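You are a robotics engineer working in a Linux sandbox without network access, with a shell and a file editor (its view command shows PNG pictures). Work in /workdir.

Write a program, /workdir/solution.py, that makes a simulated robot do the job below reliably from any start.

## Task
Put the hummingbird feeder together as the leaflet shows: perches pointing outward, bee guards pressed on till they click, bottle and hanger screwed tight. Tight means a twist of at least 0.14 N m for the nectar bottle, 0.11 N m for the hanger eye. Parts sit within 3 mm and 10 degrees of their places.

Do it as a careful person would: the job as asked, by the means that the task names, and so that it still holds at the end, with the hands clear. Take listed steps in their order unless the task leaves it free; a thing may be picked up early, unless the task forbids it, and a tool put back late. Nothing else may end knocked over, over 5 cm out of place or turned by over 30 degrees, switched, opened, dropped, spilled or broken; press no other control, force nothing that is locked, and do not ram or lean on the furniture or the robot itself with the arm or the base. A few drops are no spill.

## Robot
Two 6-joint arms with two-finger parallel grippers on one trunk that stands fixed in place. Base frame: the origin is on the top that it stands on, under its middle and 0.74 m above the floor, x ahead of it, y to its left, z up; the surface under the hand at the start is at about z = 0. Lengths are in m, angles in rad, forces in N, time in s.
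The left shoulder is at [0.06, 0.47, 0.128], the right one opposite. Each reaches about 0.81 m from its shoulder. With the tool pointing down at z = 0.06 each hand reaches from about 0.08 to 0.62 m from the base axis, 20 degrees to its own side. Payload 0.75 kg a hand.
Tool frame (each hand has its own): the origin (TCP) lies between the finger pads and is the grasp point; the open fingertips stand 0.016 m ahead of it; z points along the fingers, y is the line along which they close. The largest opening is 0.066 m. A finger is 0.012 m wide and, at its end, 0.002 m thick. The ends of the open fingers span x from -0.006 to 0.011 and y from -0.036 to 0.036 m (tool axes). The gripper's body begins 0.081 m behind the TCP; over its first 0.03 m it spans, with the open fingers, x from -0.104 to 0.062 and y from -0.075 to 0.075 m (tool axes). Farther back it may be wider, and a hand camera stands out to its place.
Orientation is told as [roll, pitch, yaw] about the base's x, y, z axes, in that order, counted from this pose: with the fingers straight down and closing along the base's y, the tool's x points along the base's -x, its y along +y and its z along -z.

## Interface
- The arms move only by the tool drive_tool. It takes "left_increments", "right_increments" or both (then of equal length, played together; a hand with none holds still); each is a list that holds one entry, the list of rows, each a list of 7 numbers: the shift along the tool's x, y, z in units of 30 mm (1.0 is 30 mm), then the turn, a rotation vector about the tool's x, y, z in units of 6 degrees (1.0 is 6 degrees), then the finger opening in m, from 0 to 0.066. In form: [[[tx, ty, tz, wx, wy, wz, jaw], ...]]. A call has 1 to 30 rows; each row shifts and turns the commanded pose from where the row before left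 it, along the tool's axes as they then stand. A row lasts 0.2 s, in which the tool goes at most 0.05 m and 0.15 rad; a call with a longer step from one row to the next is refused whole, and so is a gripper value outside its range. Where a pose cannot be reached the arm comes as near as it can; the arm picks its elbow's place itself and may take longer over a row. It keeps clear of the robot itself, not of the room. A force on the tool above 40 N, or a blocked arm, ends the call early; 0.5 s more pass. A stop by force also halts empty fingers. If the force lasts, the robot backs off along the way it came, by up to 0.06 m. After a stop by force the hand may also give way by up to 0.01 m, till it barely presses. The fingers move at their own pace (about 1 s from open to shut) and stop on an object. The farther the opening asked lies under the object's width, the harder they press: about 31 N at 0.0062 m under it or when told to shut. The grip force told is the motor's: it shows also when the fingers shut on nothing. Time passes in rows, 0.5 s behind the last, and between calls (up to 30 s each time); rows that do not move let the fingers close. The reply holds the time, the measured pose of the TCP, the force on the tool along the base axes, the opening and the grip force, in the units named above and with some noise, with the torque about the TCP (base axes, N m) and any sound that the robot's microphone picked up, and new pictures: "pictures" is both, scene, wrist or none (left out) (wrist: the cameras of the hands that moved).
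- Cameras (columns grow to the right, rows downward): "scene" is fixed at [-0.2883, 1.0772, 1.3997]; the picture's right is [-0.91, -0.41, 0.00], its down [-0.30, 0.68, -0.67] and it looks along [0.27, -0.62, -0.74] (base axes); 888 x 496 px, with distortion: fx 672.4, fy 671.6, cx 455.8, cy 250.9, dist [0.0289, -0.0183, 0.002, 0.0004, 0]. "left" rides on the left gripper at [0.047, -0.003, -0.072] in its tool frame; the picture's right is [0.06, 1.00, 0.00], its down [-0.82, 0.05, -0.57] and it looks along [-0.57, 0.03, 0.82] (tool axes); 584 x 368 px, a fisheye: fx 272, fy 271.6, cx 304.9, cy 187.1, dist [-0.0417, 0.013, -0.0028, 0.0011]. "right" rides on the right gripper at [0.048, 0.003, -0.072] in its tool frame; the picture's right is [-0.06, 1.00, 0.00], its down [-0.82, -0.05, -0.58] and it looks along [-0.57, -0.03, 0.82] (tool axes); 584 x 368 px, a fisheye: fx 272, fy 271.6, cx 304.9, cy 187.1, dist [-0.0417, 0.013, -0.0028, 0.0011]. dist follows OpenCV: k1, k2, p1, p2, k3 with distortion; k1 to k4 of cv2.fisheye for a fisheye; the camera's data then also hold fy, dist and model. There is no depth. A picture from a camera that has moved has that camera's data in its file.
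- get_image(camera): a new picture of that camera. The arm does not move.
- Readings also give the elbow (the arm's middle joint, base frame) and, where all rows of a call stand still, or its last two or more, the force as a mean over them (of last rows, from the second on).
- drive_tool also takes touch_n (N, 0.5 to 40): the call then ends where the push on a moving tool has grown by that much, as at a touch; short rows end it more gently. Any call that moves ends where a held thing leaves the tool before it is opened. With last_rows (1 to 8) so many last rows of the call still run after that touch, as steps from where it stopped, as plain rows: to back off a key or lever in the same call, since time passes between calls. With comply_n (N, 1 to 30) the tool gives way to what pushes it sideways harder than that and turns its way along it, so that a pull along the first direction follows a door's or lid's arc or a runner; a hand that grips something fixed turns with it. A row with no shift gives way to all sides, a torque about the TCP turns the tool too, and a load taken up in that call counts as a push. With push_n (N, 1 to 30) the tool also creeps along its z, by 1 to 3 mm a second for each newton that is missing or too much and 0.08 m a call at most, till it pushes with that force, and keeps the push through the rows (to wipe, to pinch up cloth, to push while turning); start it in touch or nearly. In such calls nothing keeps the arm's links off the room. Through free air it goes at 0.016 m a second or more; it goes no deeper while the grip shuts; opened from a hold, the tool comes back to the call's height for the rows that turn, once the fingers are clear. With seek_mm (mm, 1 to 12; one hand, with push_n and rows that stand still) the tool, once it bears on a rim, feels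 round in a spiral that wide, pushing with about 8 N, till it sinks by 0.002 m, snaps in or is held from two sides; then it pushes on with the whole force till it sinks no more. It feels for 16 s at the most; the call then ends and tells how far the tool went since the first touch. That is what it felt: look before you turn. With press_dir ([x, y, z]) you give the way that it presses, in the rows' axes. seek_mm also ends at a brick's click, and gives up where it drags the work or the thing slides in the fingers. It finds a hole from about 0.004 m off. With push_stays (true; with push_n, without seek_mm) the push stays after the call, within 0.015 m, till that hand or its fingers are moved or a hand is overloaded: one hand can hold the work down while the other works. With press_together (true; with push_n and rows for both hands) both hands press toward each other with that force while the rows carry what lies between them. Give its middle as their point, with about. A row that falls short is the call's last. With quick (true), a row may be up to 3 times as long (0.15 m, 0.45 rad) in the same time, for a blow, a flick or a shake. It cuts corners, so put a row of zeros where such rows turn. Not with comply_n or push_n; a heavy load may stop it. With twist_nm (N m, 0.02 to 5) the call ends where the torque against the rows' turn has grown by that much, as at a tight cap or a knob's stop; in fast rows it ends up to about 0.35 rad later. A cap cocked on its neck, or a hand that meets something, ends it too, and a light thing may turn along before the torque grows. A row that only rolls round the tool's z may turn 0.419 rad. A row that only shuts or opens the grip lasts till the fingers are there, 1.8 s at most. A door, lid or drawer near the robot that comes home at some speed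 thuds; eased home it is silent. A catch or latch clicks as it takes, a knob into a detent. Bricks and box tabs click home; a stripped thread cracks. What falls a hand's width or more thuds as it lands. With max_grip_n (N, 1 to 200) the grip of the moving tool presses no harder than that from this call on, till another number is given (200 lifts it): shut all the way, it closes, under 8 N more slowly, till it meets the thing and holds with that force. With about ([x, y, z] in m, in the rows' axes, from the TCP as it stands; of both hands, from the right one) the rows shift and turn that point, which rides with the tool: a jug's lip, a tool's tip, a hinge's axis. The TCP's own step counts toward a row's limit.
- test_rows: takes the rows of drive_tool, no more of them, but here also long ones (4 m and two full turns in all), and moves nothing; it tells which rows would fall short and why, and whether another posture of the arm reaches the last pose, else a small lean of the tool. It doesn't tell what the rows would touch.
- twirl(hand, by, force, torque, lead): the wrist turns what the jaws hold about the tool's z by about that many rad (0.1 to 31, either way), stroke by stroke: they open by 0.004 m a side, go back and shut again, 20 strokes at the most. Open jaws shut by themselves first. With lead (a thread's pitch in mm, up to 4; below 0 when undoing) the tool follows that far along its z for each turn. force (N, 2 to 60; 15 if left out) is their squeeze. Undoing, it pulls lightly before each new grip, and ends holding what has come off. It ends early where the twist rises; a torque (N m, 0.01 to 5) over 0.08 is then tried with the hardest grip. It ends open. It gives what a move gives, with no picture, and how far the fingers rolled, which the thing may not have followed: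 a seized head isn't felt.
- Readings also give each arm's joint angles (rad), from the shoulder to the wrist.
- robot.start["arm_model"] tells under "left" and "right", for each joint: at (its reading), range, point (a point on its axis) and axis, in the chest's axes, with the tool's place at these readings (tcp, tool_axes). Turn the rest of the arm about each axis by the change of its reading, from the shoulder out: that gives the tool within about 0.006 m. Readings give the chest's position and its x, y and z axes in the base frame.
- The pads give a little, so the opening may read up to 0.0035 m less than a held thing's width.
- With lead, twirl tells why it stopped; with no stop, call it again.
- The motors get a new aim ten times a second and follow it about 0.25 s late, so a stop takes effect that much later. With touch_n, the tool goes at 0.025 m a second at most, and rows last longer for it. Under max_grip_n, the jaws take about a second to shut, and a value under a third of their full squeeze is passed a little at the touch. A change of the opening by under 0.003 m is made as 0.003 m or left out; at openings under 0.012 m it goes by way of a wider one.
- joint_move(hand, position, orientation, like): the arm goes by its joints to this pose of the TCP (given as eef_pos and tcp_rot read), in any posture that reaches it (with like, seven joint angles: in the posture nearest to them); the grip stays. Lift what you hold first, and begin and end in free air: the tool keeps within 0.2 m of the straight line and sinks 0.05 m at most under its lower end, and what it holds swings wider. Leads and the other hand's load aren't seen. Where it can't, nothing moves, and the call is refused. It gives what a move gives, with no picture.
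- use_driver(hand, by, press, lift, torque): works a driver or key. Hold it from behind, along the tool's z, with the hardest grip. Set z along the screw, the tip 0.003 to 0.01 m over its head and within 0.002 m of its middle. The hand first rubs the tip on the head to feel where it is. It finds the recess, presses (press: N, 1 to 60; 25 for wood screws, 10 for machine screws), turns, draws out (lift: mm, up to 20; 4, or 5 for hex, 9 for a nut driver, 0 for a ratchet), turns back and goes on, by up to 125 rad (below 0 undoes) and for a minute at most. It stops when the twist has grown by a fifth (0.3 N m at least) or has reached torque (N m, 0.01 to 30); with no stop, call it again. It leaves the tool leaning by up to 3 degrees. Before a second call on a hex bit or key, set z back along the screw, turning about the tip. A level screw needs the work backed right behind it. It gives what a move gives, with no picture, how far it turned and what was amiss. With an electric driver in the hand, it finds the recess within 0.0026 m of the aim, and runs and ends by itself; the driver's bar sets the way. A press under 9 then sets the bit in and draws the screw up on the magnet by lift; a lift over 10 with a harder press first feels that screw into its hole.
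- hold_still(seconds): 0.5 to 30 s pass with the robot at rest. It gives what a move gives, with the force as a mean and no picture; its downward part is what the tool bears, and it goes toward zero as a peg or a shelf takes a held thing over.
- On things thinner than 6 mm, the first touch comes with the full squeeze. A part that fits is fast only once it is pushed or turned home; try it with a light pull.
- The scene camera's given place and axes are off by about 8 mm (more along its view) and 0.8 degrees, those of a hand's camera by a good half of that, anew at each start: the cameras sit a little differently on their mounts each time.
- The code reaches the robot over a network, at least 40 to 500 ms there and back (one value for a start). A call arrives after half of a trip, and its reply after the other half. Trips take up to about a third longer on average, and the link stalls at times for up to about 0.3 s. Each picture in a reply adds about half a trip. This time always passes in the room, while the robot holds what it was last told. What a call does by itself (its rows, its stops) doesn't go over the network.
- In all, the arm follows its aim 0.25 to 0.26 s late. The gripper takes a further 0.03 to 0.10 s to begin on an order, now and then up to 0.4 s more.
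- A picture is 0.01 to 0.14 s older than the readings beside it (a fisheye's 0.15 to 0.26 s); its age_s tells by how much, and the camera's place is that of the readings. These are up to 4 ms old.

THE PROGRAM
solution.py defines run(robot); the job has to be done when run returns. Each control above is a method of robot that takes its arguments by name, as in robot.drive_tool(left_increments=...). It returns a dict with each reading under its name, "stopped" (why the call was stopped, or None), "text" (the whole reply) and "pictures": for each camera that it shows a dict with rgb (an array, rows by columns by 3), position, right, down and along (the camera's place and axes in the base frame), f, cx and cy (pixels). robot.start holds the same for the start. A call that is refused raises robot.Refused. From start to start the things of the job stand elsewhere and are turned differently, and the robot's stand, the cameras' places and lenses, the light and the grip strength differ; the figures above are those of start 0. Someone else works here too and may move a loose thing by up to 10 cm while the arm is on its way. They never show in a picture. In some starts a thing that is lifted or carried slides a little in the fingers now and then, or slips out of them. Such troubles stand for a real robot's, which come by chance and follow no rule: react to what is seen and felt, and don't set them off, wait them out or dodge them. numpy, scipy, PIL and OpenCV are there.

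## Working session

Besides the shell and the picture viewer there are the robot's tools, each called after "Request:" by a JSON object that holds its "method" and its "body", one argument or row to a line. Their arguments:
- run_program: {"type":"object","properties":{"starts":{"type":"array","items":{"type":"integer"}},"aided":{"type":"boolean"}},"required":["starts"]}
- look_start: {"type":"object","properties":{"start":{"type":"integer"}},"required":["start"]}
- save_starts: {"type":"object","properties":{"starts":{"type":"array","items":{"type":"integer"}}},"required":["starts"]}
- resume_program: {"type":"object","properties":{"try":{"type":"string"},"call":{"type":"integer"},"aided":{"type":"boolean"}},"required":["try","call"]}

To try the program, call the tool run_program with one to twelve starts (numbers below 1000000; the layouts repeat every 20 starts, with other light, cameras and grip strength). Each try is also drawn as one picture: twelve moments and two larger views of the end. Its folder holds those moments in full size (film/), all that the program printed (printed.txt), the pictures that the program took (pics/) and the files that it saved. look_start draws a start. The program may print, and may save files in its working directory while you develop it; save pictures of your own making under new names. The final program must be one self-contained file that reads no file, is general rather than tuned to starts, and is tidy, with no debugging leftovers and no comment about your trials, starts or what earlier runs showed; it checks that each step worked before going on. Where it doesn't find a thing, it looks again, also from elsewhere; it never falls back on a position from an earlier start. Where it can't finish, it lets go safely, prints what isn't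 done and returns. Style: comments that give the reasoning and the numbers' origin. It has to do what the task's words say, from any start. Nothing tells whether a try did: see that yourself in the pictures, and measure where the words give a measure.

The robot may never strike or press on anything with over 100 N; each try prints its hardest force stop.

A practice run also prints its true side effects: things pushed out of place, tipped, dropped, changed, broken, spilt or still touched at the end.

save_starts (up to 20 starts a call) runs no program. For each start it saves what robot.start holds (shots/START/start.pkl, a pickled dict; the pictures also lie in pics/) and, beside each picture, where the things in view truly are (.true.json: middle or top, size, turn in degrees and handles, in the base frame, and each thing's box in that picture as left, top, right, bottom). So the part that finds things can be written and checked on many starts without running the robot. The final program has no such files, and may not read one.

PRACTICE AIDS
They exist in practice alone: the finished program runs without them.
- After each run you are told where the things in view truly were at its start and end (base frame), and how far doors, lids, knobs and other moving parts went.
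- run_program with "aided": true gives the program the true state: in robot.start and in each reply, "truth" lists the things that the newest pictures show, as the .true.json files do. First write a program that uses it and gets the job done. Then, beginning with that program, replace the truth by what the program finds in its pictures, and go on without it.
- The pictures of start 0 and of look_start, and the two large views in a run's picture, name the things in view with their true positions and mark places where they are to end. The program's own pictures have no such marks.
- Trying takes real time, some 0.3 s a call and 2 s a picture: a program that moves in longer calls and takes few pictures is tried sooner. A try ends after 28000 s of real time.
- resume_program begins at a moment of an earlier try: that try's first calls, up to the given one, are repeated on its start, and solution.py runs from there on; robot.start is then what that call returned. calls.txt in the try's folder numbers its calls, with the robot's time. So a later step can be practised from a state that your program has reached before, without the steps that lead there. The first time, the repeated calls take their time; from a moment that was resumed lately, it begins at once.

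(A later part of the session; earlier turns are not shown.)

View /workdir/pics/scenes0.png

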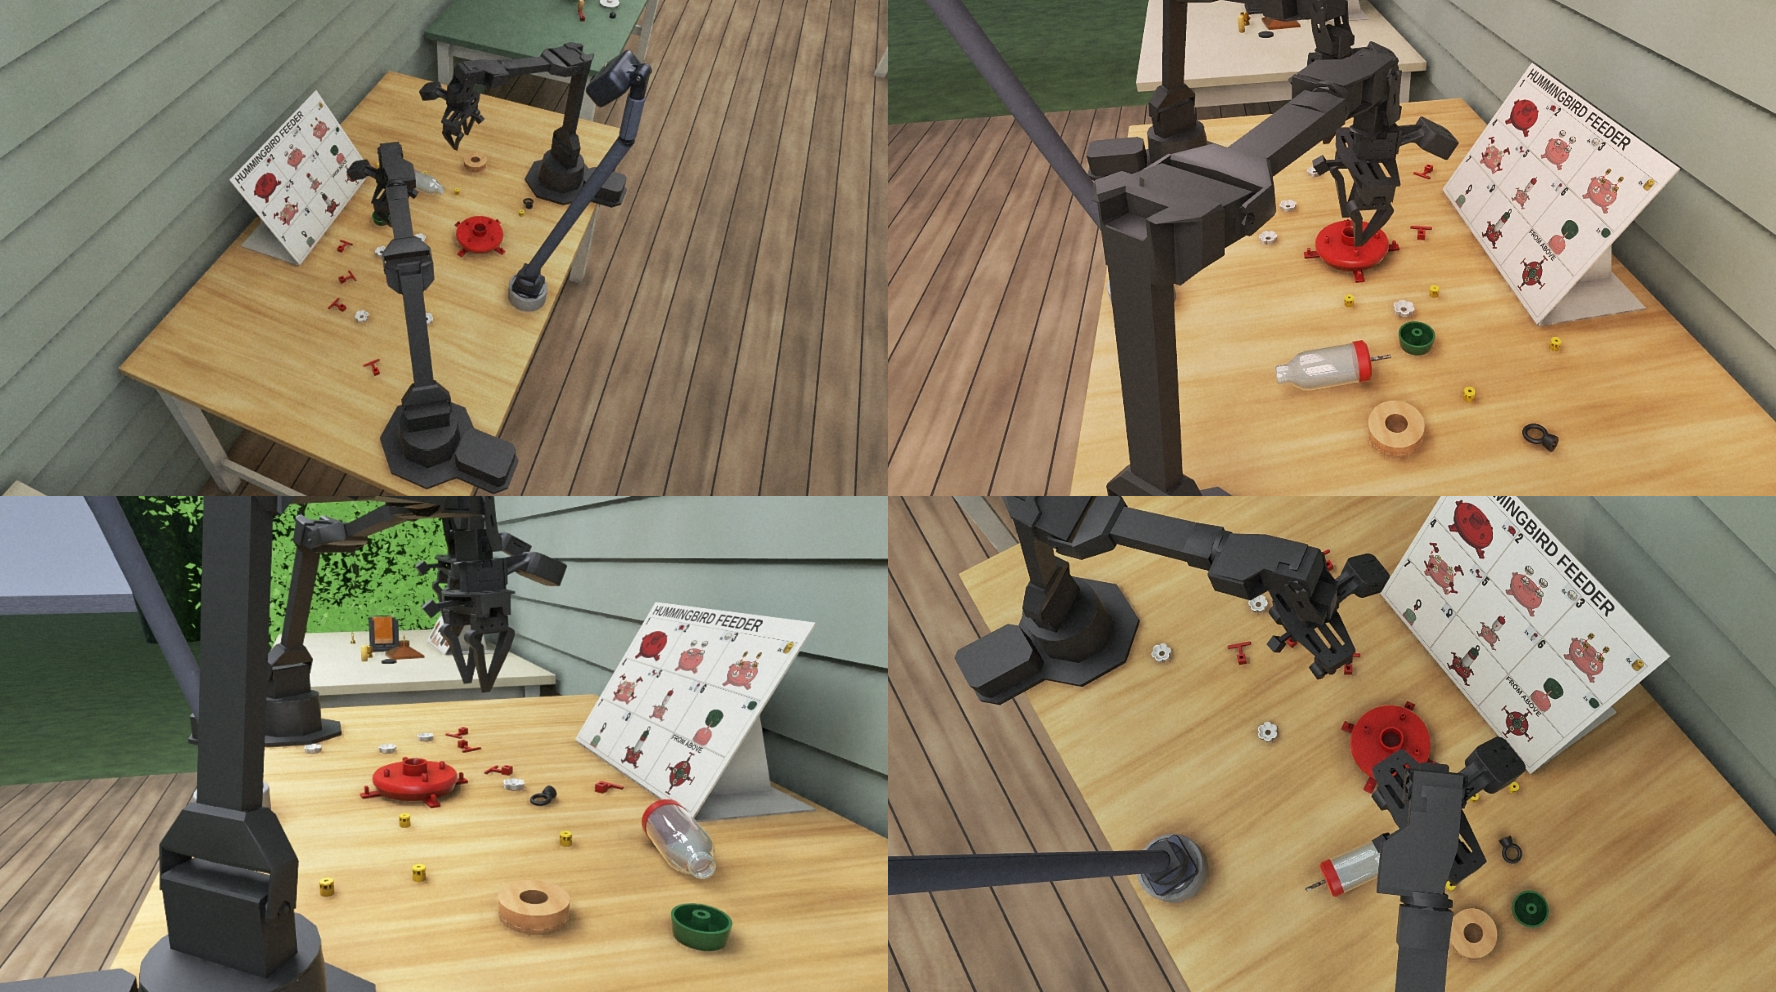

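View /workdir/pics/scenes4.png

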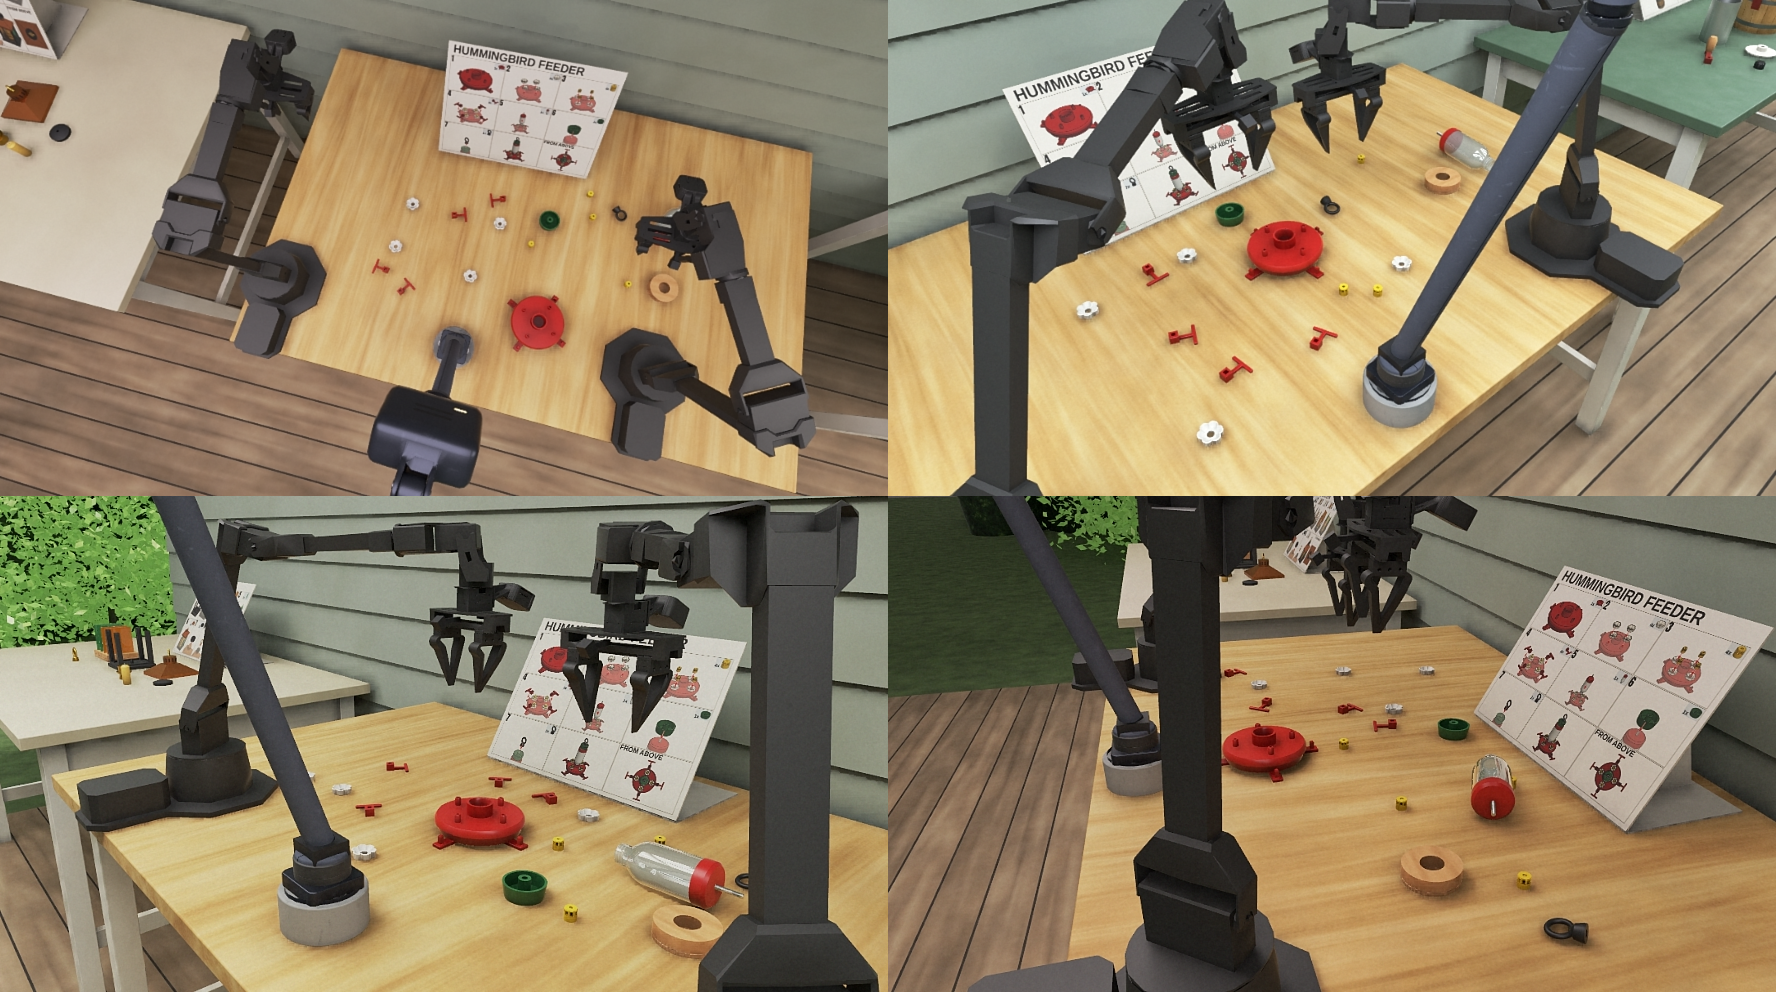

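View /workdir/pics/scenes8.png

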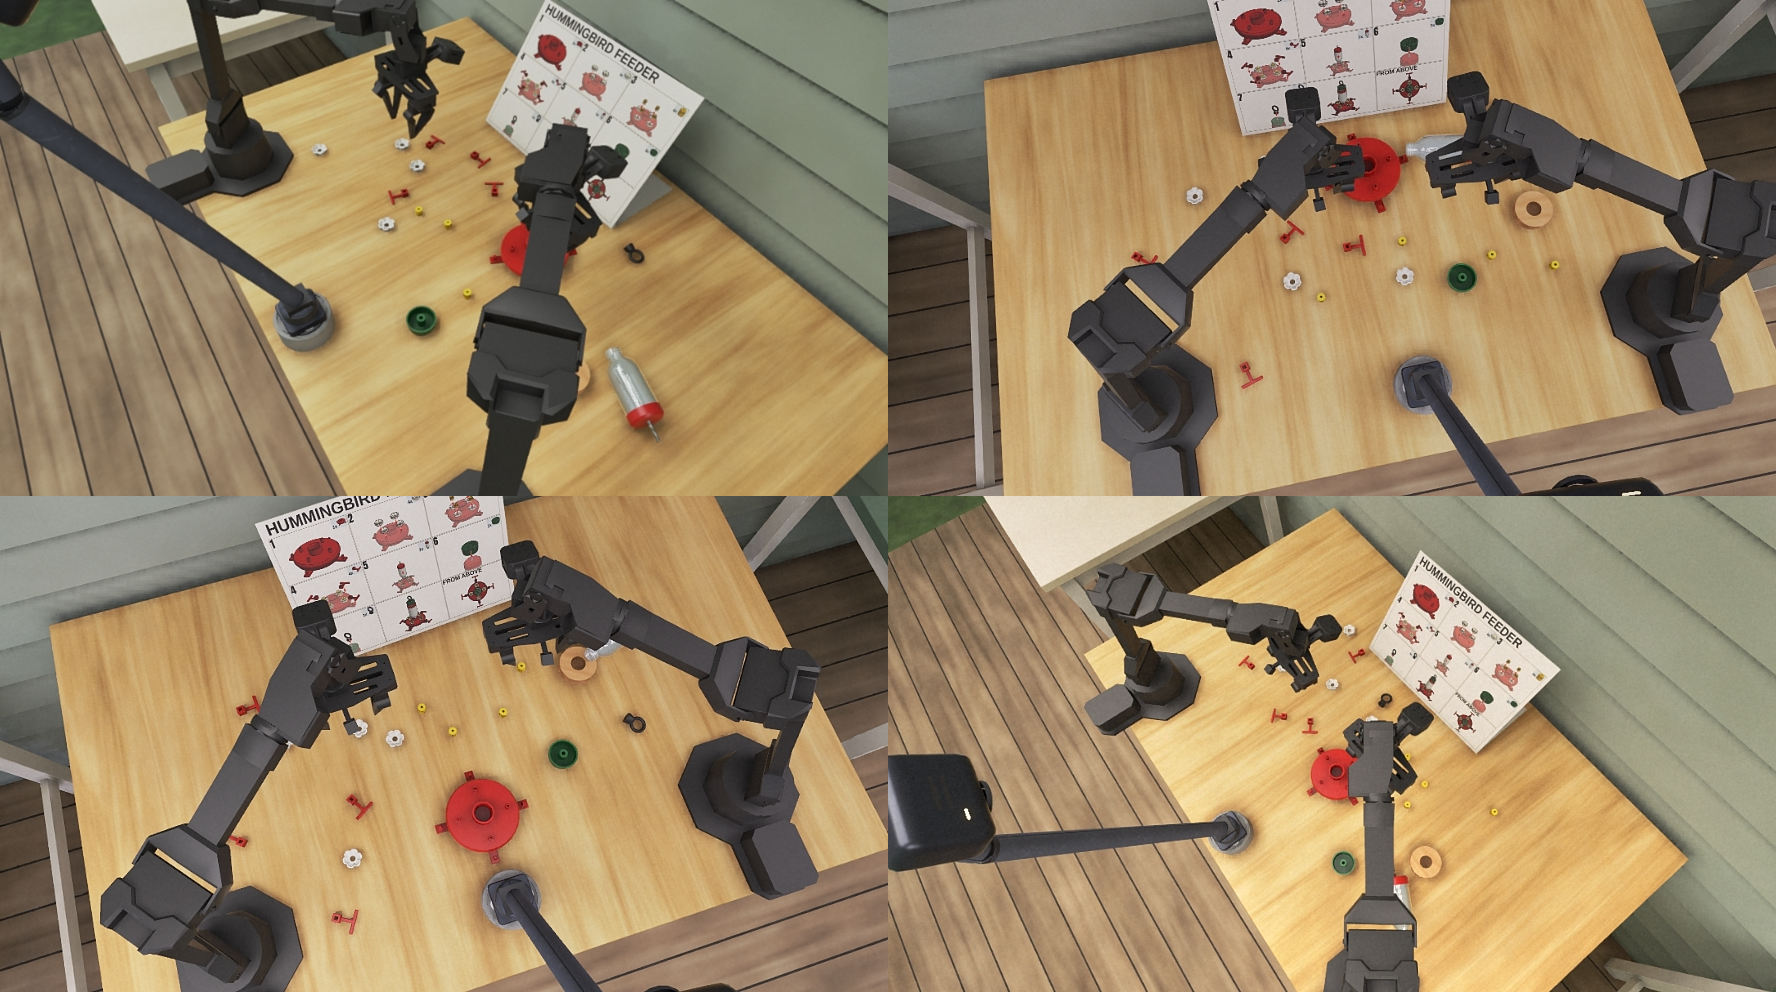

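View /workdir/pics/scenes12.png

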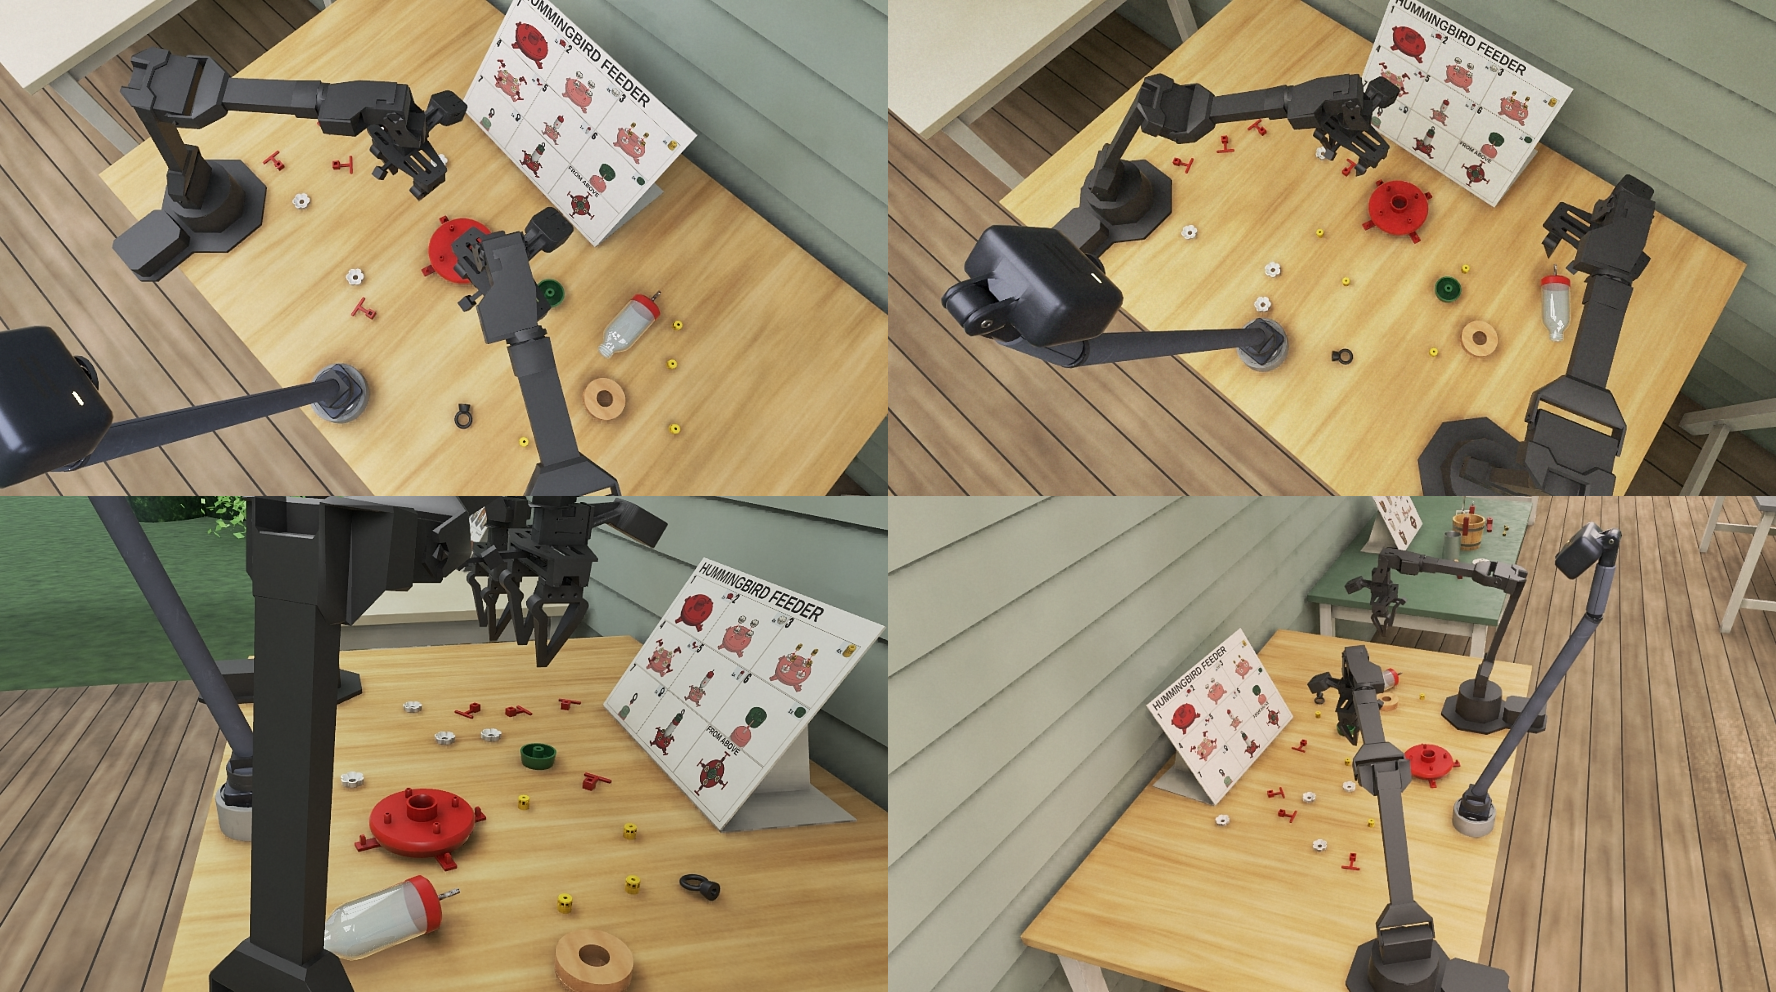

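View /workdir/pics/scenes16.png

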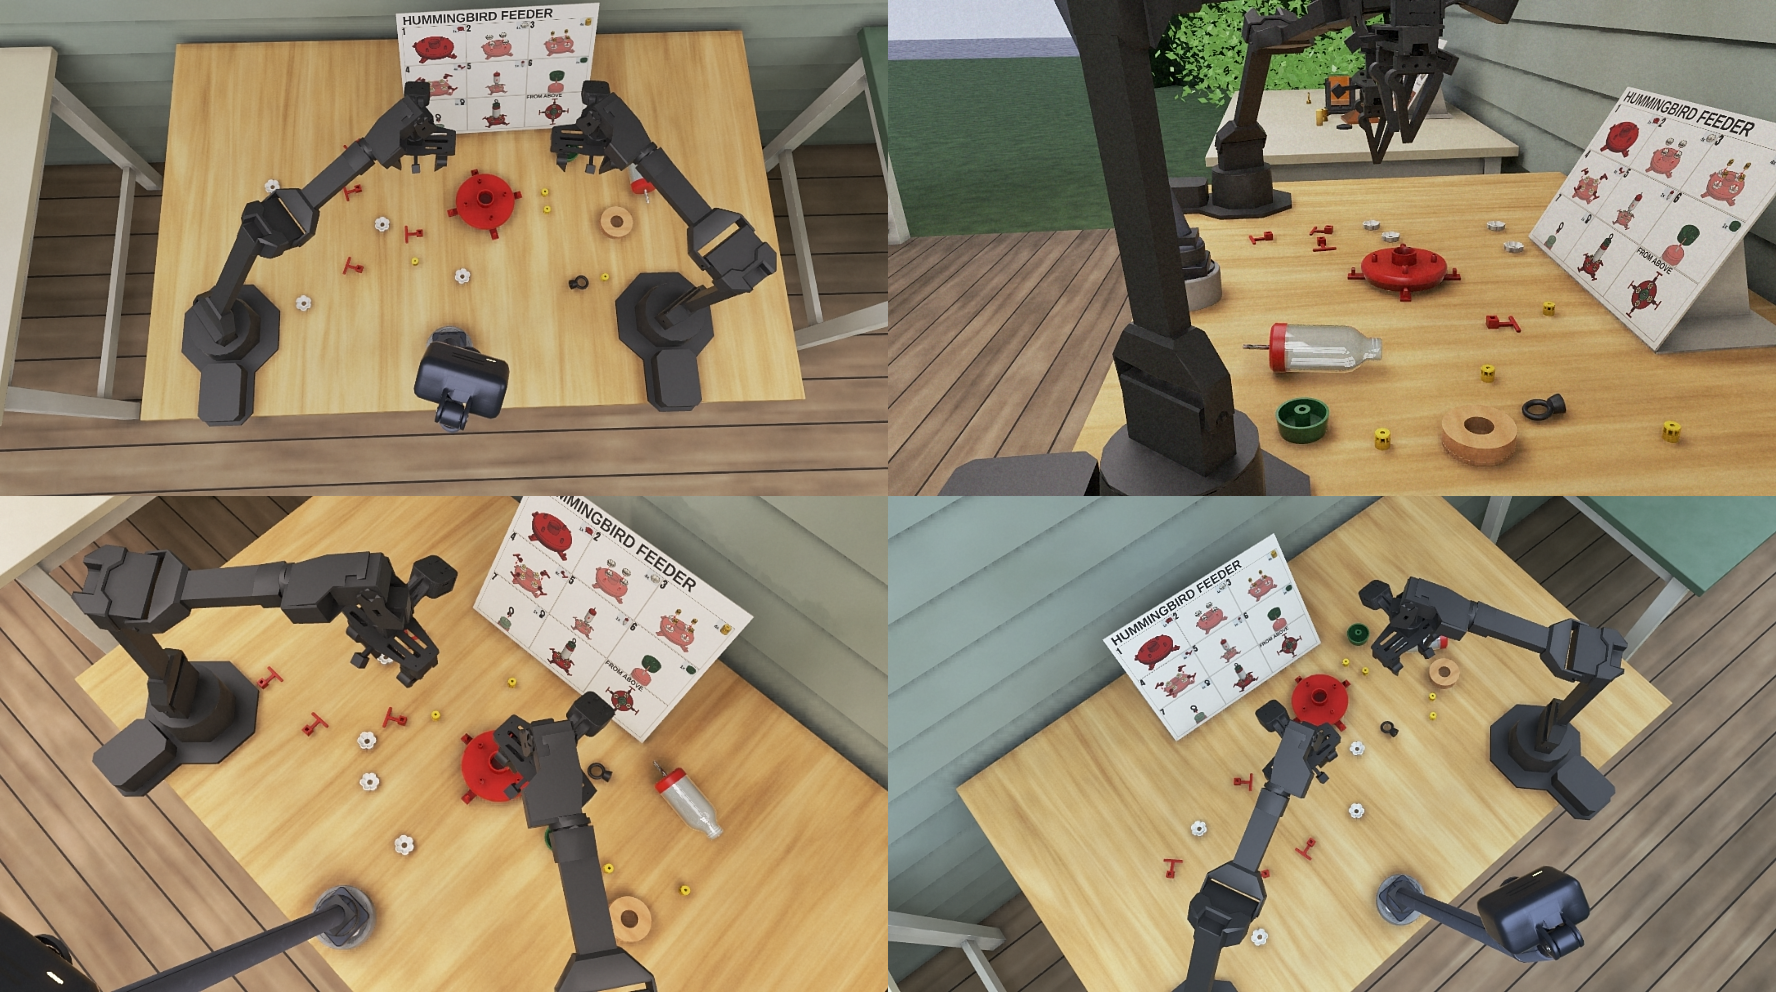

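```bash
cd /workdir; python3 -c "
import json,pickle,numpy as np
from collections import defaultdict
R=defaultdict(list)
for i in range(20):
    d=json.load(open(f'/workdir/shots/{i}/pics/000_scene.true.json'))
    s=pickle.load(open(f'shots/{i}/start.pkl','rb'))
    b=[t for t in d['things'] if t['name']=='feeder basin'][0]
    bo=[t for t in d['things'] if t['name']=='nectar bottle'][0]
    print(i,len(d['things']),'basin',b['centre'][:2],b['yaw'],'bottle',bo['centre'][:2],bo['yaw'],bo['tilt'],'L',s['left_eef_pos'],'R',s['right_eef_pos'],s['arm_model']['left']['point'][0],s['arm_model']['right']['point'][0], s['pictures']['left']['f'],s['pictures']['left']['cx'],s['pictures']['left']['rgb'].shape)
    for t in d['things']: R[t['name']].append(t['centre']+t['size']+[t['tilt']])
for k,v in R.items():
    v=np.array(v); print(k,len(v),v.min(0),v.max(0))
"
```

```text
0 16 basin [0.195, -0.144] 163.0 bottle [0.442, -0.268] -101.0 88 L [0.3475, 0.0556, 0.2168] R [0.2804, -0.2162, 0.2885] [0.06, 0.47, -0.048] [0.06, -0.47, -0.048] 272.0 304.9 (368, 584, 3)
1 16 basin [0.363, 0.059] -4.0 bottle [0.271, -0.229] -97.0 88 L [0.3277, 0.1314, 0.218] R [0.3147, -0.1573, 0.2183] [0.06, 0.47, -0.048] [0.06, -0.47, -0.048] 272.0 304.9 (368, 584, 3)
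2 16 basin [0.265, 0.068] 12.0 bottle [0.539, -0.24] -15.0 88 L [0.335, 0.1116, 0.2526] R [0.3182, -0.1499, 0.2178] [0.06, 0.47, -0.048] [0.06, -0.47, -0.048] 272.0 304.9 (368, 584, 3)
3 16 basin [0.4, -0.017] -60.0 bottle [0.234, -0.156] 75.0 88 L [0.335, 0.1092, 0.217] R [0.294, -0.1965, 0.2837] [0.06, 0.47, -0.048] [0.06, -0.47, -0.048] 272.0 304.9 (368, 584, 3)
4 16 basin [0.112, -0.189] 65.0 bottle [0.442, -0.466] 52.0 88 L [0.3957, 0.4717, 0.2698] R [0.2714, -0.3527, 0.2775] [0.06, 0.47, -0.048] [0.06, -0.47, -0.048] 272.0 304.9 (368, 584, 3)
5 16 basin [0.354, -0.061] -83.0 bottle [0.37, -0.54] -99.0 88 L [0.2814, 0.0635, 0.2668] R [0.3158, -0.1578, 0.2175] [0.06, 0.47, -0.048] [0.06, -0.47, -0.048] 272.0 304.9 (368, 584, 3)
6 16 basin [0.303, 0.067] -87.0 bottle [0.36, -0.224] 177.0 88 L [0.3289, 0.1286, 0.2169] R [0.3246, -0.1352, 0.2169] [0.06, 0.47, -0.048] [0.06, -0.47, -0.048] 272.0 304.9 (368, 584, 3)
7 16 basin [0.191, 0.029] 4.0 bottle [0.477, -0.196] 148.0 88 L [0.3427, 0.0819, 0.217] R [0.3068, -0.1753, 0.2801] [0.06, 0.47, -0.048] [0.06, -0.47, -0.048] 272.0 304.9 (368, 584, 3)
8 16 basin [0.443, -0.101] -116.0 bottle [0.392, -0.424] 156.0 88 L [0.3167, 0.1557, 0.2182] R [0.3651, -0.2007, 0.2177] [0.06, 0.47, -0.048] [0.06, -0.47, -0.048] 272.0 304.9 (368, 584, 3)
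9 16 basin [0.423, 0.013] -81.0 bottle [0.431, -0.152] 164.0 88 L [0.3269, 0.1325, 0.2173] R [0.2671, -0.1072, 0.2748] [0.06, 0.47, -0.048] [0.06, -0.47, -0.048] 272.0 304.9 (368, 584, 3)
10 16 basin [0.155, 0.0] -91.0 bottle [0.416, -0.366] -95.0 93 L [0.3136, 0.1645, 0.2895] R [0.3299, -0.1213, 0.2581] [0.06, 0.47, -0.048] [0.06, -0.47, -0.048] 272.0 304.9 (368, 584, 3)
11 16 basin [0.292, -0.037] -4.0 bottle [0.226, -0.359] -36.0 88 L [0.3195, 0.1495, 0.2178] R [0.3224, -0.1444, 0.2658] [0.06, 0.47, -0.048] [0.06, -0.47, -0.048] 272.0 304.9 (368, 584, 3)
12 16 basin [0.347, 0.04] -17.0 bottle [0.468, -0.28] -95.0 88 L [0.3233, 0.1424, 0.2179] R [0.2645, -0.1137, 0.2739] [0.06, 0.47, -0.048] [0.06, -0.47, -0.048] 272.0 304.9 (368, 584, 3)
13 16 basin [0.42, -0.033] 66.0 bottle [0.439, -0.415] -65.0 88 L [0.3472, 0.0587, 0.2165] R [0.3985, -0.3752, 0.2592] [0.06, 0.47, -0.048] [0.06, -0.47, -0.048] 272.0 304.9 (368, 584, 3)
14 16 basin [0.205, -0.068] -166.0 bottle [0.143, -0.254] -78.0 88 L [0.3341, 0.1127, 0.2176] R [0.3186, -0.1514, 0.2707] [0.06, 0.47, -0.048] [0.06, -0.47, -0.048] 272.0 304.9 (368, 584, 3)
15 16 basin [0.15, -0.179] 22.0 bottle [0.367, -0.515] 138.0 88 L [0.2875, 0.0031, 0.216] R [0.3461, -0.4607, 0.2488] [0.06, 0.47, -0.048] [0.06, -0.47, -0.048] 272.0 304.9 (368, 584, 3)
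16 16 basin [0.337, -0.09] -166.0 bottle [0.399, -0.449] 90.0 88 L [0.3485, 0.0502, 0.2162] R [0.3225, -0.2658, 0.2461] [0.06, 0.47, -0.048] [0.06, -0.47, -0.048] 272.0 304.9 (368, 584, 3)
17 16 basin [0.33, 0.033] -98.0 bottle [0.175, -0.225] 79.0 88 L [0.2865, 0.0227, 0.2162] R [0.2786, -0.2187, 0.2895] [0.06, 0.47, -0.048] [0.06, -0.47, -0.048] 272.0 304.9 (368, 584, 3)
18 16 basin [0.37, 0.0] -90.0 bottle [0.554, -0.272] -15.0 88 L [0.3103, 0.1709, 0.2862] R [0.3382, -0.0922, 0.2158] [0.06, 0.47, -0.048] [0.06, -0.47, -0.048] 272.0 304.9 (368, 584, 3)
19 16 basin [0.463, -0.161] 90.0 bottle [0.421, -0.457] -29.0 87 L [0.2872, 0.0083, 0.2164] R [0.3206, -0.2693, 0.2927] [0.06, 0.47, -0.048] [0.06, -0.47, -0.048] 272.0 304.9 (368, 584, 3)
feeder basin 20 [ 0.112 -0.189  0.023  0.176  0.176  0.046  0.   ] [0.463 0.068 0.023 0.176 0.176 0.046 0.   ]
feeder flower 80 [ 0.065 -0.197  0.005  0.033  0.033  0.01   0.   ] [0.599 0.427 0.005 0.033 0.033 0.01  0.   ]
feeder perch 80 [ 0.056 -0.161  0.007  0.04   0.042  0.013  0.   ] [0.591 0.467 0.007 0.04  0.042 0.013 0.   ]
ant moat 20 [ 0.159 -0.404  0.012  0.055  0.055  0.024  0.   ] [0.542 0.092 0.012 0.055 0.055 0.024 0.   ]
bee guard 80 [ 0.112 -0.499  0.008  0.016  0.016  0.015  0.   ] [0.608 0.152 0.008 0.016 0.016 0.015 0.   ]
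nectar bottle 20 [ 1.43e-01 -5.40e-01  2.70e-02  5.80e-02  5.80e-02  1.64e-01  8.70e+01] [ 5.54e-01 -1.52e-01  3.10e-02  5.80e-02  5.80e-02  1.64e-01  9.30e+01]
hanger eye 20 [ 8.30e-02 -4.61e-01  7.00e-03  3.30e-02  2.10e-02  4.30e-02  1.00e+02] [6.12e-01 5.50e-02 7.00e-03 3.30e-02 2.10e-02 4.30e-02 1.00e+02]
```

```bash
mkdir -p /workdir/dev && cd /workdir && cat > dev/x0.py <<'EOF'
import numpy as np, pickle, os, sys
from scipy.spatial.transform import Rotation as Rot
R0=np.diag([-1.,1.,-1.])
def rpy2R(r): return Rot.from_euler('xyz',r).as_matrix()@R0
def R2rpy(R): return Rot.from_matrix(R@R0).as_euler('xyz')
def ori(yaw=0,pitch=0,roll=0): return rpy2R(np.radians([roll,pitch,yaw]))
class X:
    def __init__(s,robot):
        s.r=robot; s.last=robot.start; s.log=[]
        s.jaw={h:0.066 for h in('left','right')}
    def pose(s,h): return np.array(s.last[h+'_eef_pos']),rpy2R(s.last[h+'_tcp_rot'])
    def rows(s,p0,R0_,p1,R1,jaw,step=0.03,ang=0.12):
        rv=Rot.from_matrix(R0_.T@R1).as_rotvec()
        n=max(1,int(np.ceil(max(np.linalg.norm(p1-p0)/step,np.linalg.norm(rv)/ang))))
        out=[];R=R0_
        for i in range(n):
            out.append(list(R.T@(p1-p0)/n/0.03)+list(rv/n/np.radians(6))+[jaw])
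            R=R@Rot.from_rotvec(rv/n).as_matrix()
        return [[float(v) for v in r] for r in out]
    def drive(s,h,rows,**k):
        s.last=s.r.drive_tool(**{h+'_increments':[rows]},**k); s.log.append((h,rows,k,{a:b for a,b in s.last.items() if a!='pictures'})); return s.last
    def show(s,h,tag=''):
        l=s.last
        print(tag,'t',l['time_s'],l[h+'_eef_pos'],l[h+'_tcp_rot'],'F',l[h+'_wrist_force'],l[h+'_wrist_torque'],'op',l[h+'_opening'],l[h+'_grip_force'],l[h+'_joint angles'],l['stopped'])
EOF
cat dev/x0.py > solution.py; cat >> solution.py <<'EOF'
def run(robot):
    x=X(robot)
    print(os.getcwd(), os.listdir('.'), sys.version)
    print([a for a in dir(robot) if not a.startswith('_')])
    h='left'
    x.show(h,'start')
    p,R=x.pose(h)
    for i in range(3):
        r=x.drive(h,[[0,0,0,0,0,0,0.066]]); x.show(h,'zero')
    print(r['text']); print(r.keys())
    for i in range(6):
        r=x.drive(h,[[-0.001/0.03,0,0,0,0,0,0.066]]); x.show(h,'+1mm')
    for i in range(8):
        r=x.drive(h,[[0.001/0.03,0,0,0,0,0,0.066]]); x.show(h,'-1mm')
    for i in range(6):
        r=x.drive(h,[[0,0.001/0.03,0,0,0,0,0.066]]); x.show(h,'+1mm y')
    for i in range(6):
        r=x.drive(h,[[0,0,0.001/0.03,0,0,0,0.066]]); x.show(h,'+1mm z')
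    for i in range(8):
        r=x.drive(h,[[0,0,-0.001/0.03,0,0,0,0.066]]); x.show(h,'-1mm z')
    # right arm away
    p,R=x.pose('right'); x.drive('right',x.rows(p,R,np.array([0.3,-0.45,0.25]),ori(),0.066)); x.show('right')
    for y in (0.06,-0.04,-0.13):
        for xx,z in ((0.54,0.22),(0.50,0.16)):
            p,R=x.pose(h)
            q=np.array([xx,y,z])
            r=x.drive(h,x.rows(p,R,q,ori(0,-20),0.066),pictures='wrist'); x.show(h,str(q))
    print(r['text'])
    pickle.dump(x.log,open('log.pkl','wb'))
EOF
```

```text
(no output)
```

Request:
{"method": "run_program", "body": {
  "starts": [0],
  "aided": true
}}

```text
start 0: the program ran to its end; ended at 44 s after 44 calls; force stops 0; side effects: none; picture: runs/002_start0/film.png
truly, at the start (base frame, m): feeder basin middle [0.195, -0.144, 0.023], turned 163.0 degrees; feeder flower middle [0.347, -0.071, 0.005], turned -111.0 degrees; feeder perch middle [0.436, 0.228, 0.007], turned -11.0 degrees; feeder flower middle [0.364, 0.234, 0.005], turned -50.0 degrees; feeder perch middle [0.262, 0.356, 0.007], turned -40.0 degrees; feeder flower middle [0.209, 0.175, 0.005], turned 164.0 degrees; feeder perch middle [0.465, 0.137, 0.007], turned -123.0 degrees; feeder flower middle [0.424, 0.017, 0.005], turned -174.0 degrees; feeder perch middle [0.533, 0.04, 0.007], turned -91.0 degrees; ant moat middle [0.484, -0.1, 0.012], turned 99.0 degrees; bee guard middle [0.452, -0.322, 0.008], turned -113.0 degrees; bee guard middle [0.329, -0.29, 0.008], turned -17.0 degrees; bee guard middle [0.119, -0.281, 0.008], turned -77.0 degrees; bee guard middle [0.601, -0.303, 0.008], turned -107.0 degrees; nectar bottle middle [0.442, -0.268, 0.028], turned -101.0 degrees; hanger eye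 middle [0.116, -0.333, 0.007], turned 25.0 degrees
truly, at the end (base frame, m): feeder basin middle [0.195, -0.144, 0.023], turned 163.0 degrees; feeder flower middle [0.347, -0.071, 0.005], turned -111.0 degrees; feeder perch middle [0.436, 0.228, 0.007], turned -11.0 degrees; feeder flower middle [0.364, 0.234, 0.005], turned -50.0 degrees; feeder perch middle [0.262, 0.356, 0.007], turned -40.0 degrees; feeder flower middle [0.209, 0.175, 0.005], turned 164.0 degrees; feeder perch middle [0.465, 0.137, 0.007], turned -123.0 degrees; feeder flower middle [0.424, 0.017, 0.005], turned -174.0 degrees; feeder perch middle [0.533, 0.04, 0.007], turned -91.0 degrees; ant moat middle [0.484, -0.1, 0.012], turned 99.0 degrees; bee guard middle [0.329, -0.29, 0.008], turned -17.0 degrees; bee guard middle [0.119, -0.281, 0.008], turned -77.0 degrees; bee guard middle [0.601, -0.303, 0.008], turned -107.0 degrees; nectar bottle middle [0.442, -0.268, 0.028], turned -101.0 degrees; hanger eye middle [0.116, -0.333, 0.007], turned 25.0 degrees; feeder leaflet middle [0.705, -0.059, 0.133], turned -89.0 degrees
1, 0.0, 1.817, 0.955] None
-1mm z t 33.0 [0.3434, 0.0609, 0.2119] [0.031, 0.021, -0.009] F [-3.0, 4.1, -4.3] [-0.08, 0.0, -0.01] op 0.0659 0.1 [0.965, 0.572, 0.0, 0.785, 0.0, 1.824, 0.955] None
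-1mm z t 34.0 [0.3433, 0.0609, 0.2121] [0.031, 0.021, -0.009] F [-3.7, 3.7, -4.4] [-0.09, 0.03, -0.01] op 0.0659 0.0 [0.965, 0.572, 0.0, 0.784, 0.0, 1.824, 0.955] None
 t 36.3 [0.2999, -0.4468, 0.249] [0.007, 0.005, 0.002] F [5.1, 1.3, 3.9] [-0.06, 0.09, -0.09] op 0.0659 0.0 [0.091, -0.384, 0.0, 1.888, 0.009, 1.644, 0.089] None
[0.54 0.06 0.22] t 37.6 [0.4224, 0.061, 0.2257] [-0.003, -0.136, 0.0] F [-4.8, 4.3, -1.6] [-0.07, 0.02, 0.06] op 0.0659 0.2 [0.883, 0.833, 0.0, 0.26, -0.112, 1.958, 0.836] None
[0.5  0.06 0.16] t 39.6 [0.5026, 0.0613, 0.162] [-0.002, -0.349, -0.002] F [-1.1, 0.3, 1.6] [-0.04, 0.06, 0.02] op 0.0659 0.1 [0.829, 0.82, 0.0, 0.548, -0.253, 1.534, 0.805] None
[ 0.54 -0.04  0.22] t 40.7 [0.5062, 0.0542, 0.1622] [0.005, -0.344, 0.002] F [-3.0, 3.5, -0.2] [-0.12, 0.02, 0.02] op 0.0659 0.1 [0.834, 0.97, 0.0, 0.253, -0.257, 1.684, 0.777] None
[ 0.5  -0.04  0.16] t 41.7 [0.5057, 0.054, 0.1621] [0.007, -0.342, 0.0] F [-2.7, 4.8, 0.3] [-0.09, -0.03, 0.04] op 0.0659 0.0 [0.834, 0.97, 0.0, 0.253, -0.258, 1.684, 0.777] None
[ 0.54 -0.13  0.22] t 42.8 [0.5044, 0.0531, 0.1598] [0.011, -0.339, 0.0] F [-2.6, 4.0, 0.6] [-0.12, 0.01, 0.07] op 0.0659 0.1 [0.836, 0.981, 0.0, 0.243, -0.258, 1.691, 0.777] None
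[ 0.5  -0.13  0.16] t 43.8 [0.5041, 0.0521, 0.1604] [0.007, -0.342, 0.0] F [-1.9, 2.9, 0.4] [-0.06, -0.08, 0.08] op 0.0659 0.0 [0.838, 0.988, 0.0, 0.223, -0.258, 1.698, 0.775] None
time_s: 43.8
left_eef_pos: [0.5041, 0.0521, 0.1604]
left_tcp_rot: [0.007, -0.342, 0.0]
left_wrist_force: [-1.9, 2.9, 0.4]
left_wrist_torque: [-0.06, -0.08, 0.08]
left_opening: 0.0659
left_grip_force: 0.0
left_joint angles: [0.838, 0.988, 0.0, 0.223, -0.258, 1.698, 0.775]
left_elbow: [0.25, 0.2589, 0.243]
left hand out of reach, approached as far as the arm can: row 1 (row 1: the arm is stretched; short by 0.023 m and 0.0 rad)
right_eef_pos: [0.2996, -0.4468, 0.2488]
right_tcp_rot: [0.011, 0.005, 0.0]
right_wrist_force: [5.4, 2.2, 2.8]
right_wrist_torque: [-0.04, 0.05, -0.08]
right_opening: 0.0659
right_grip_force: 0.0
right_joint angles: [0.087, -0.386, 0.0, 1.888, 0.01, 1.644, 0.087]
right_elbow: [0.0029, -0.4751, 0.4281]
left joints allow a turn about the tool's z of: [3.84, -2.269]
chest position: [0.0001, 0.0, 0.1281]
chest axes: [[1.0, 0.0, 0.0], [0.0, 1.0, 0.0], [0.0, 0.0, 1.0]]
```

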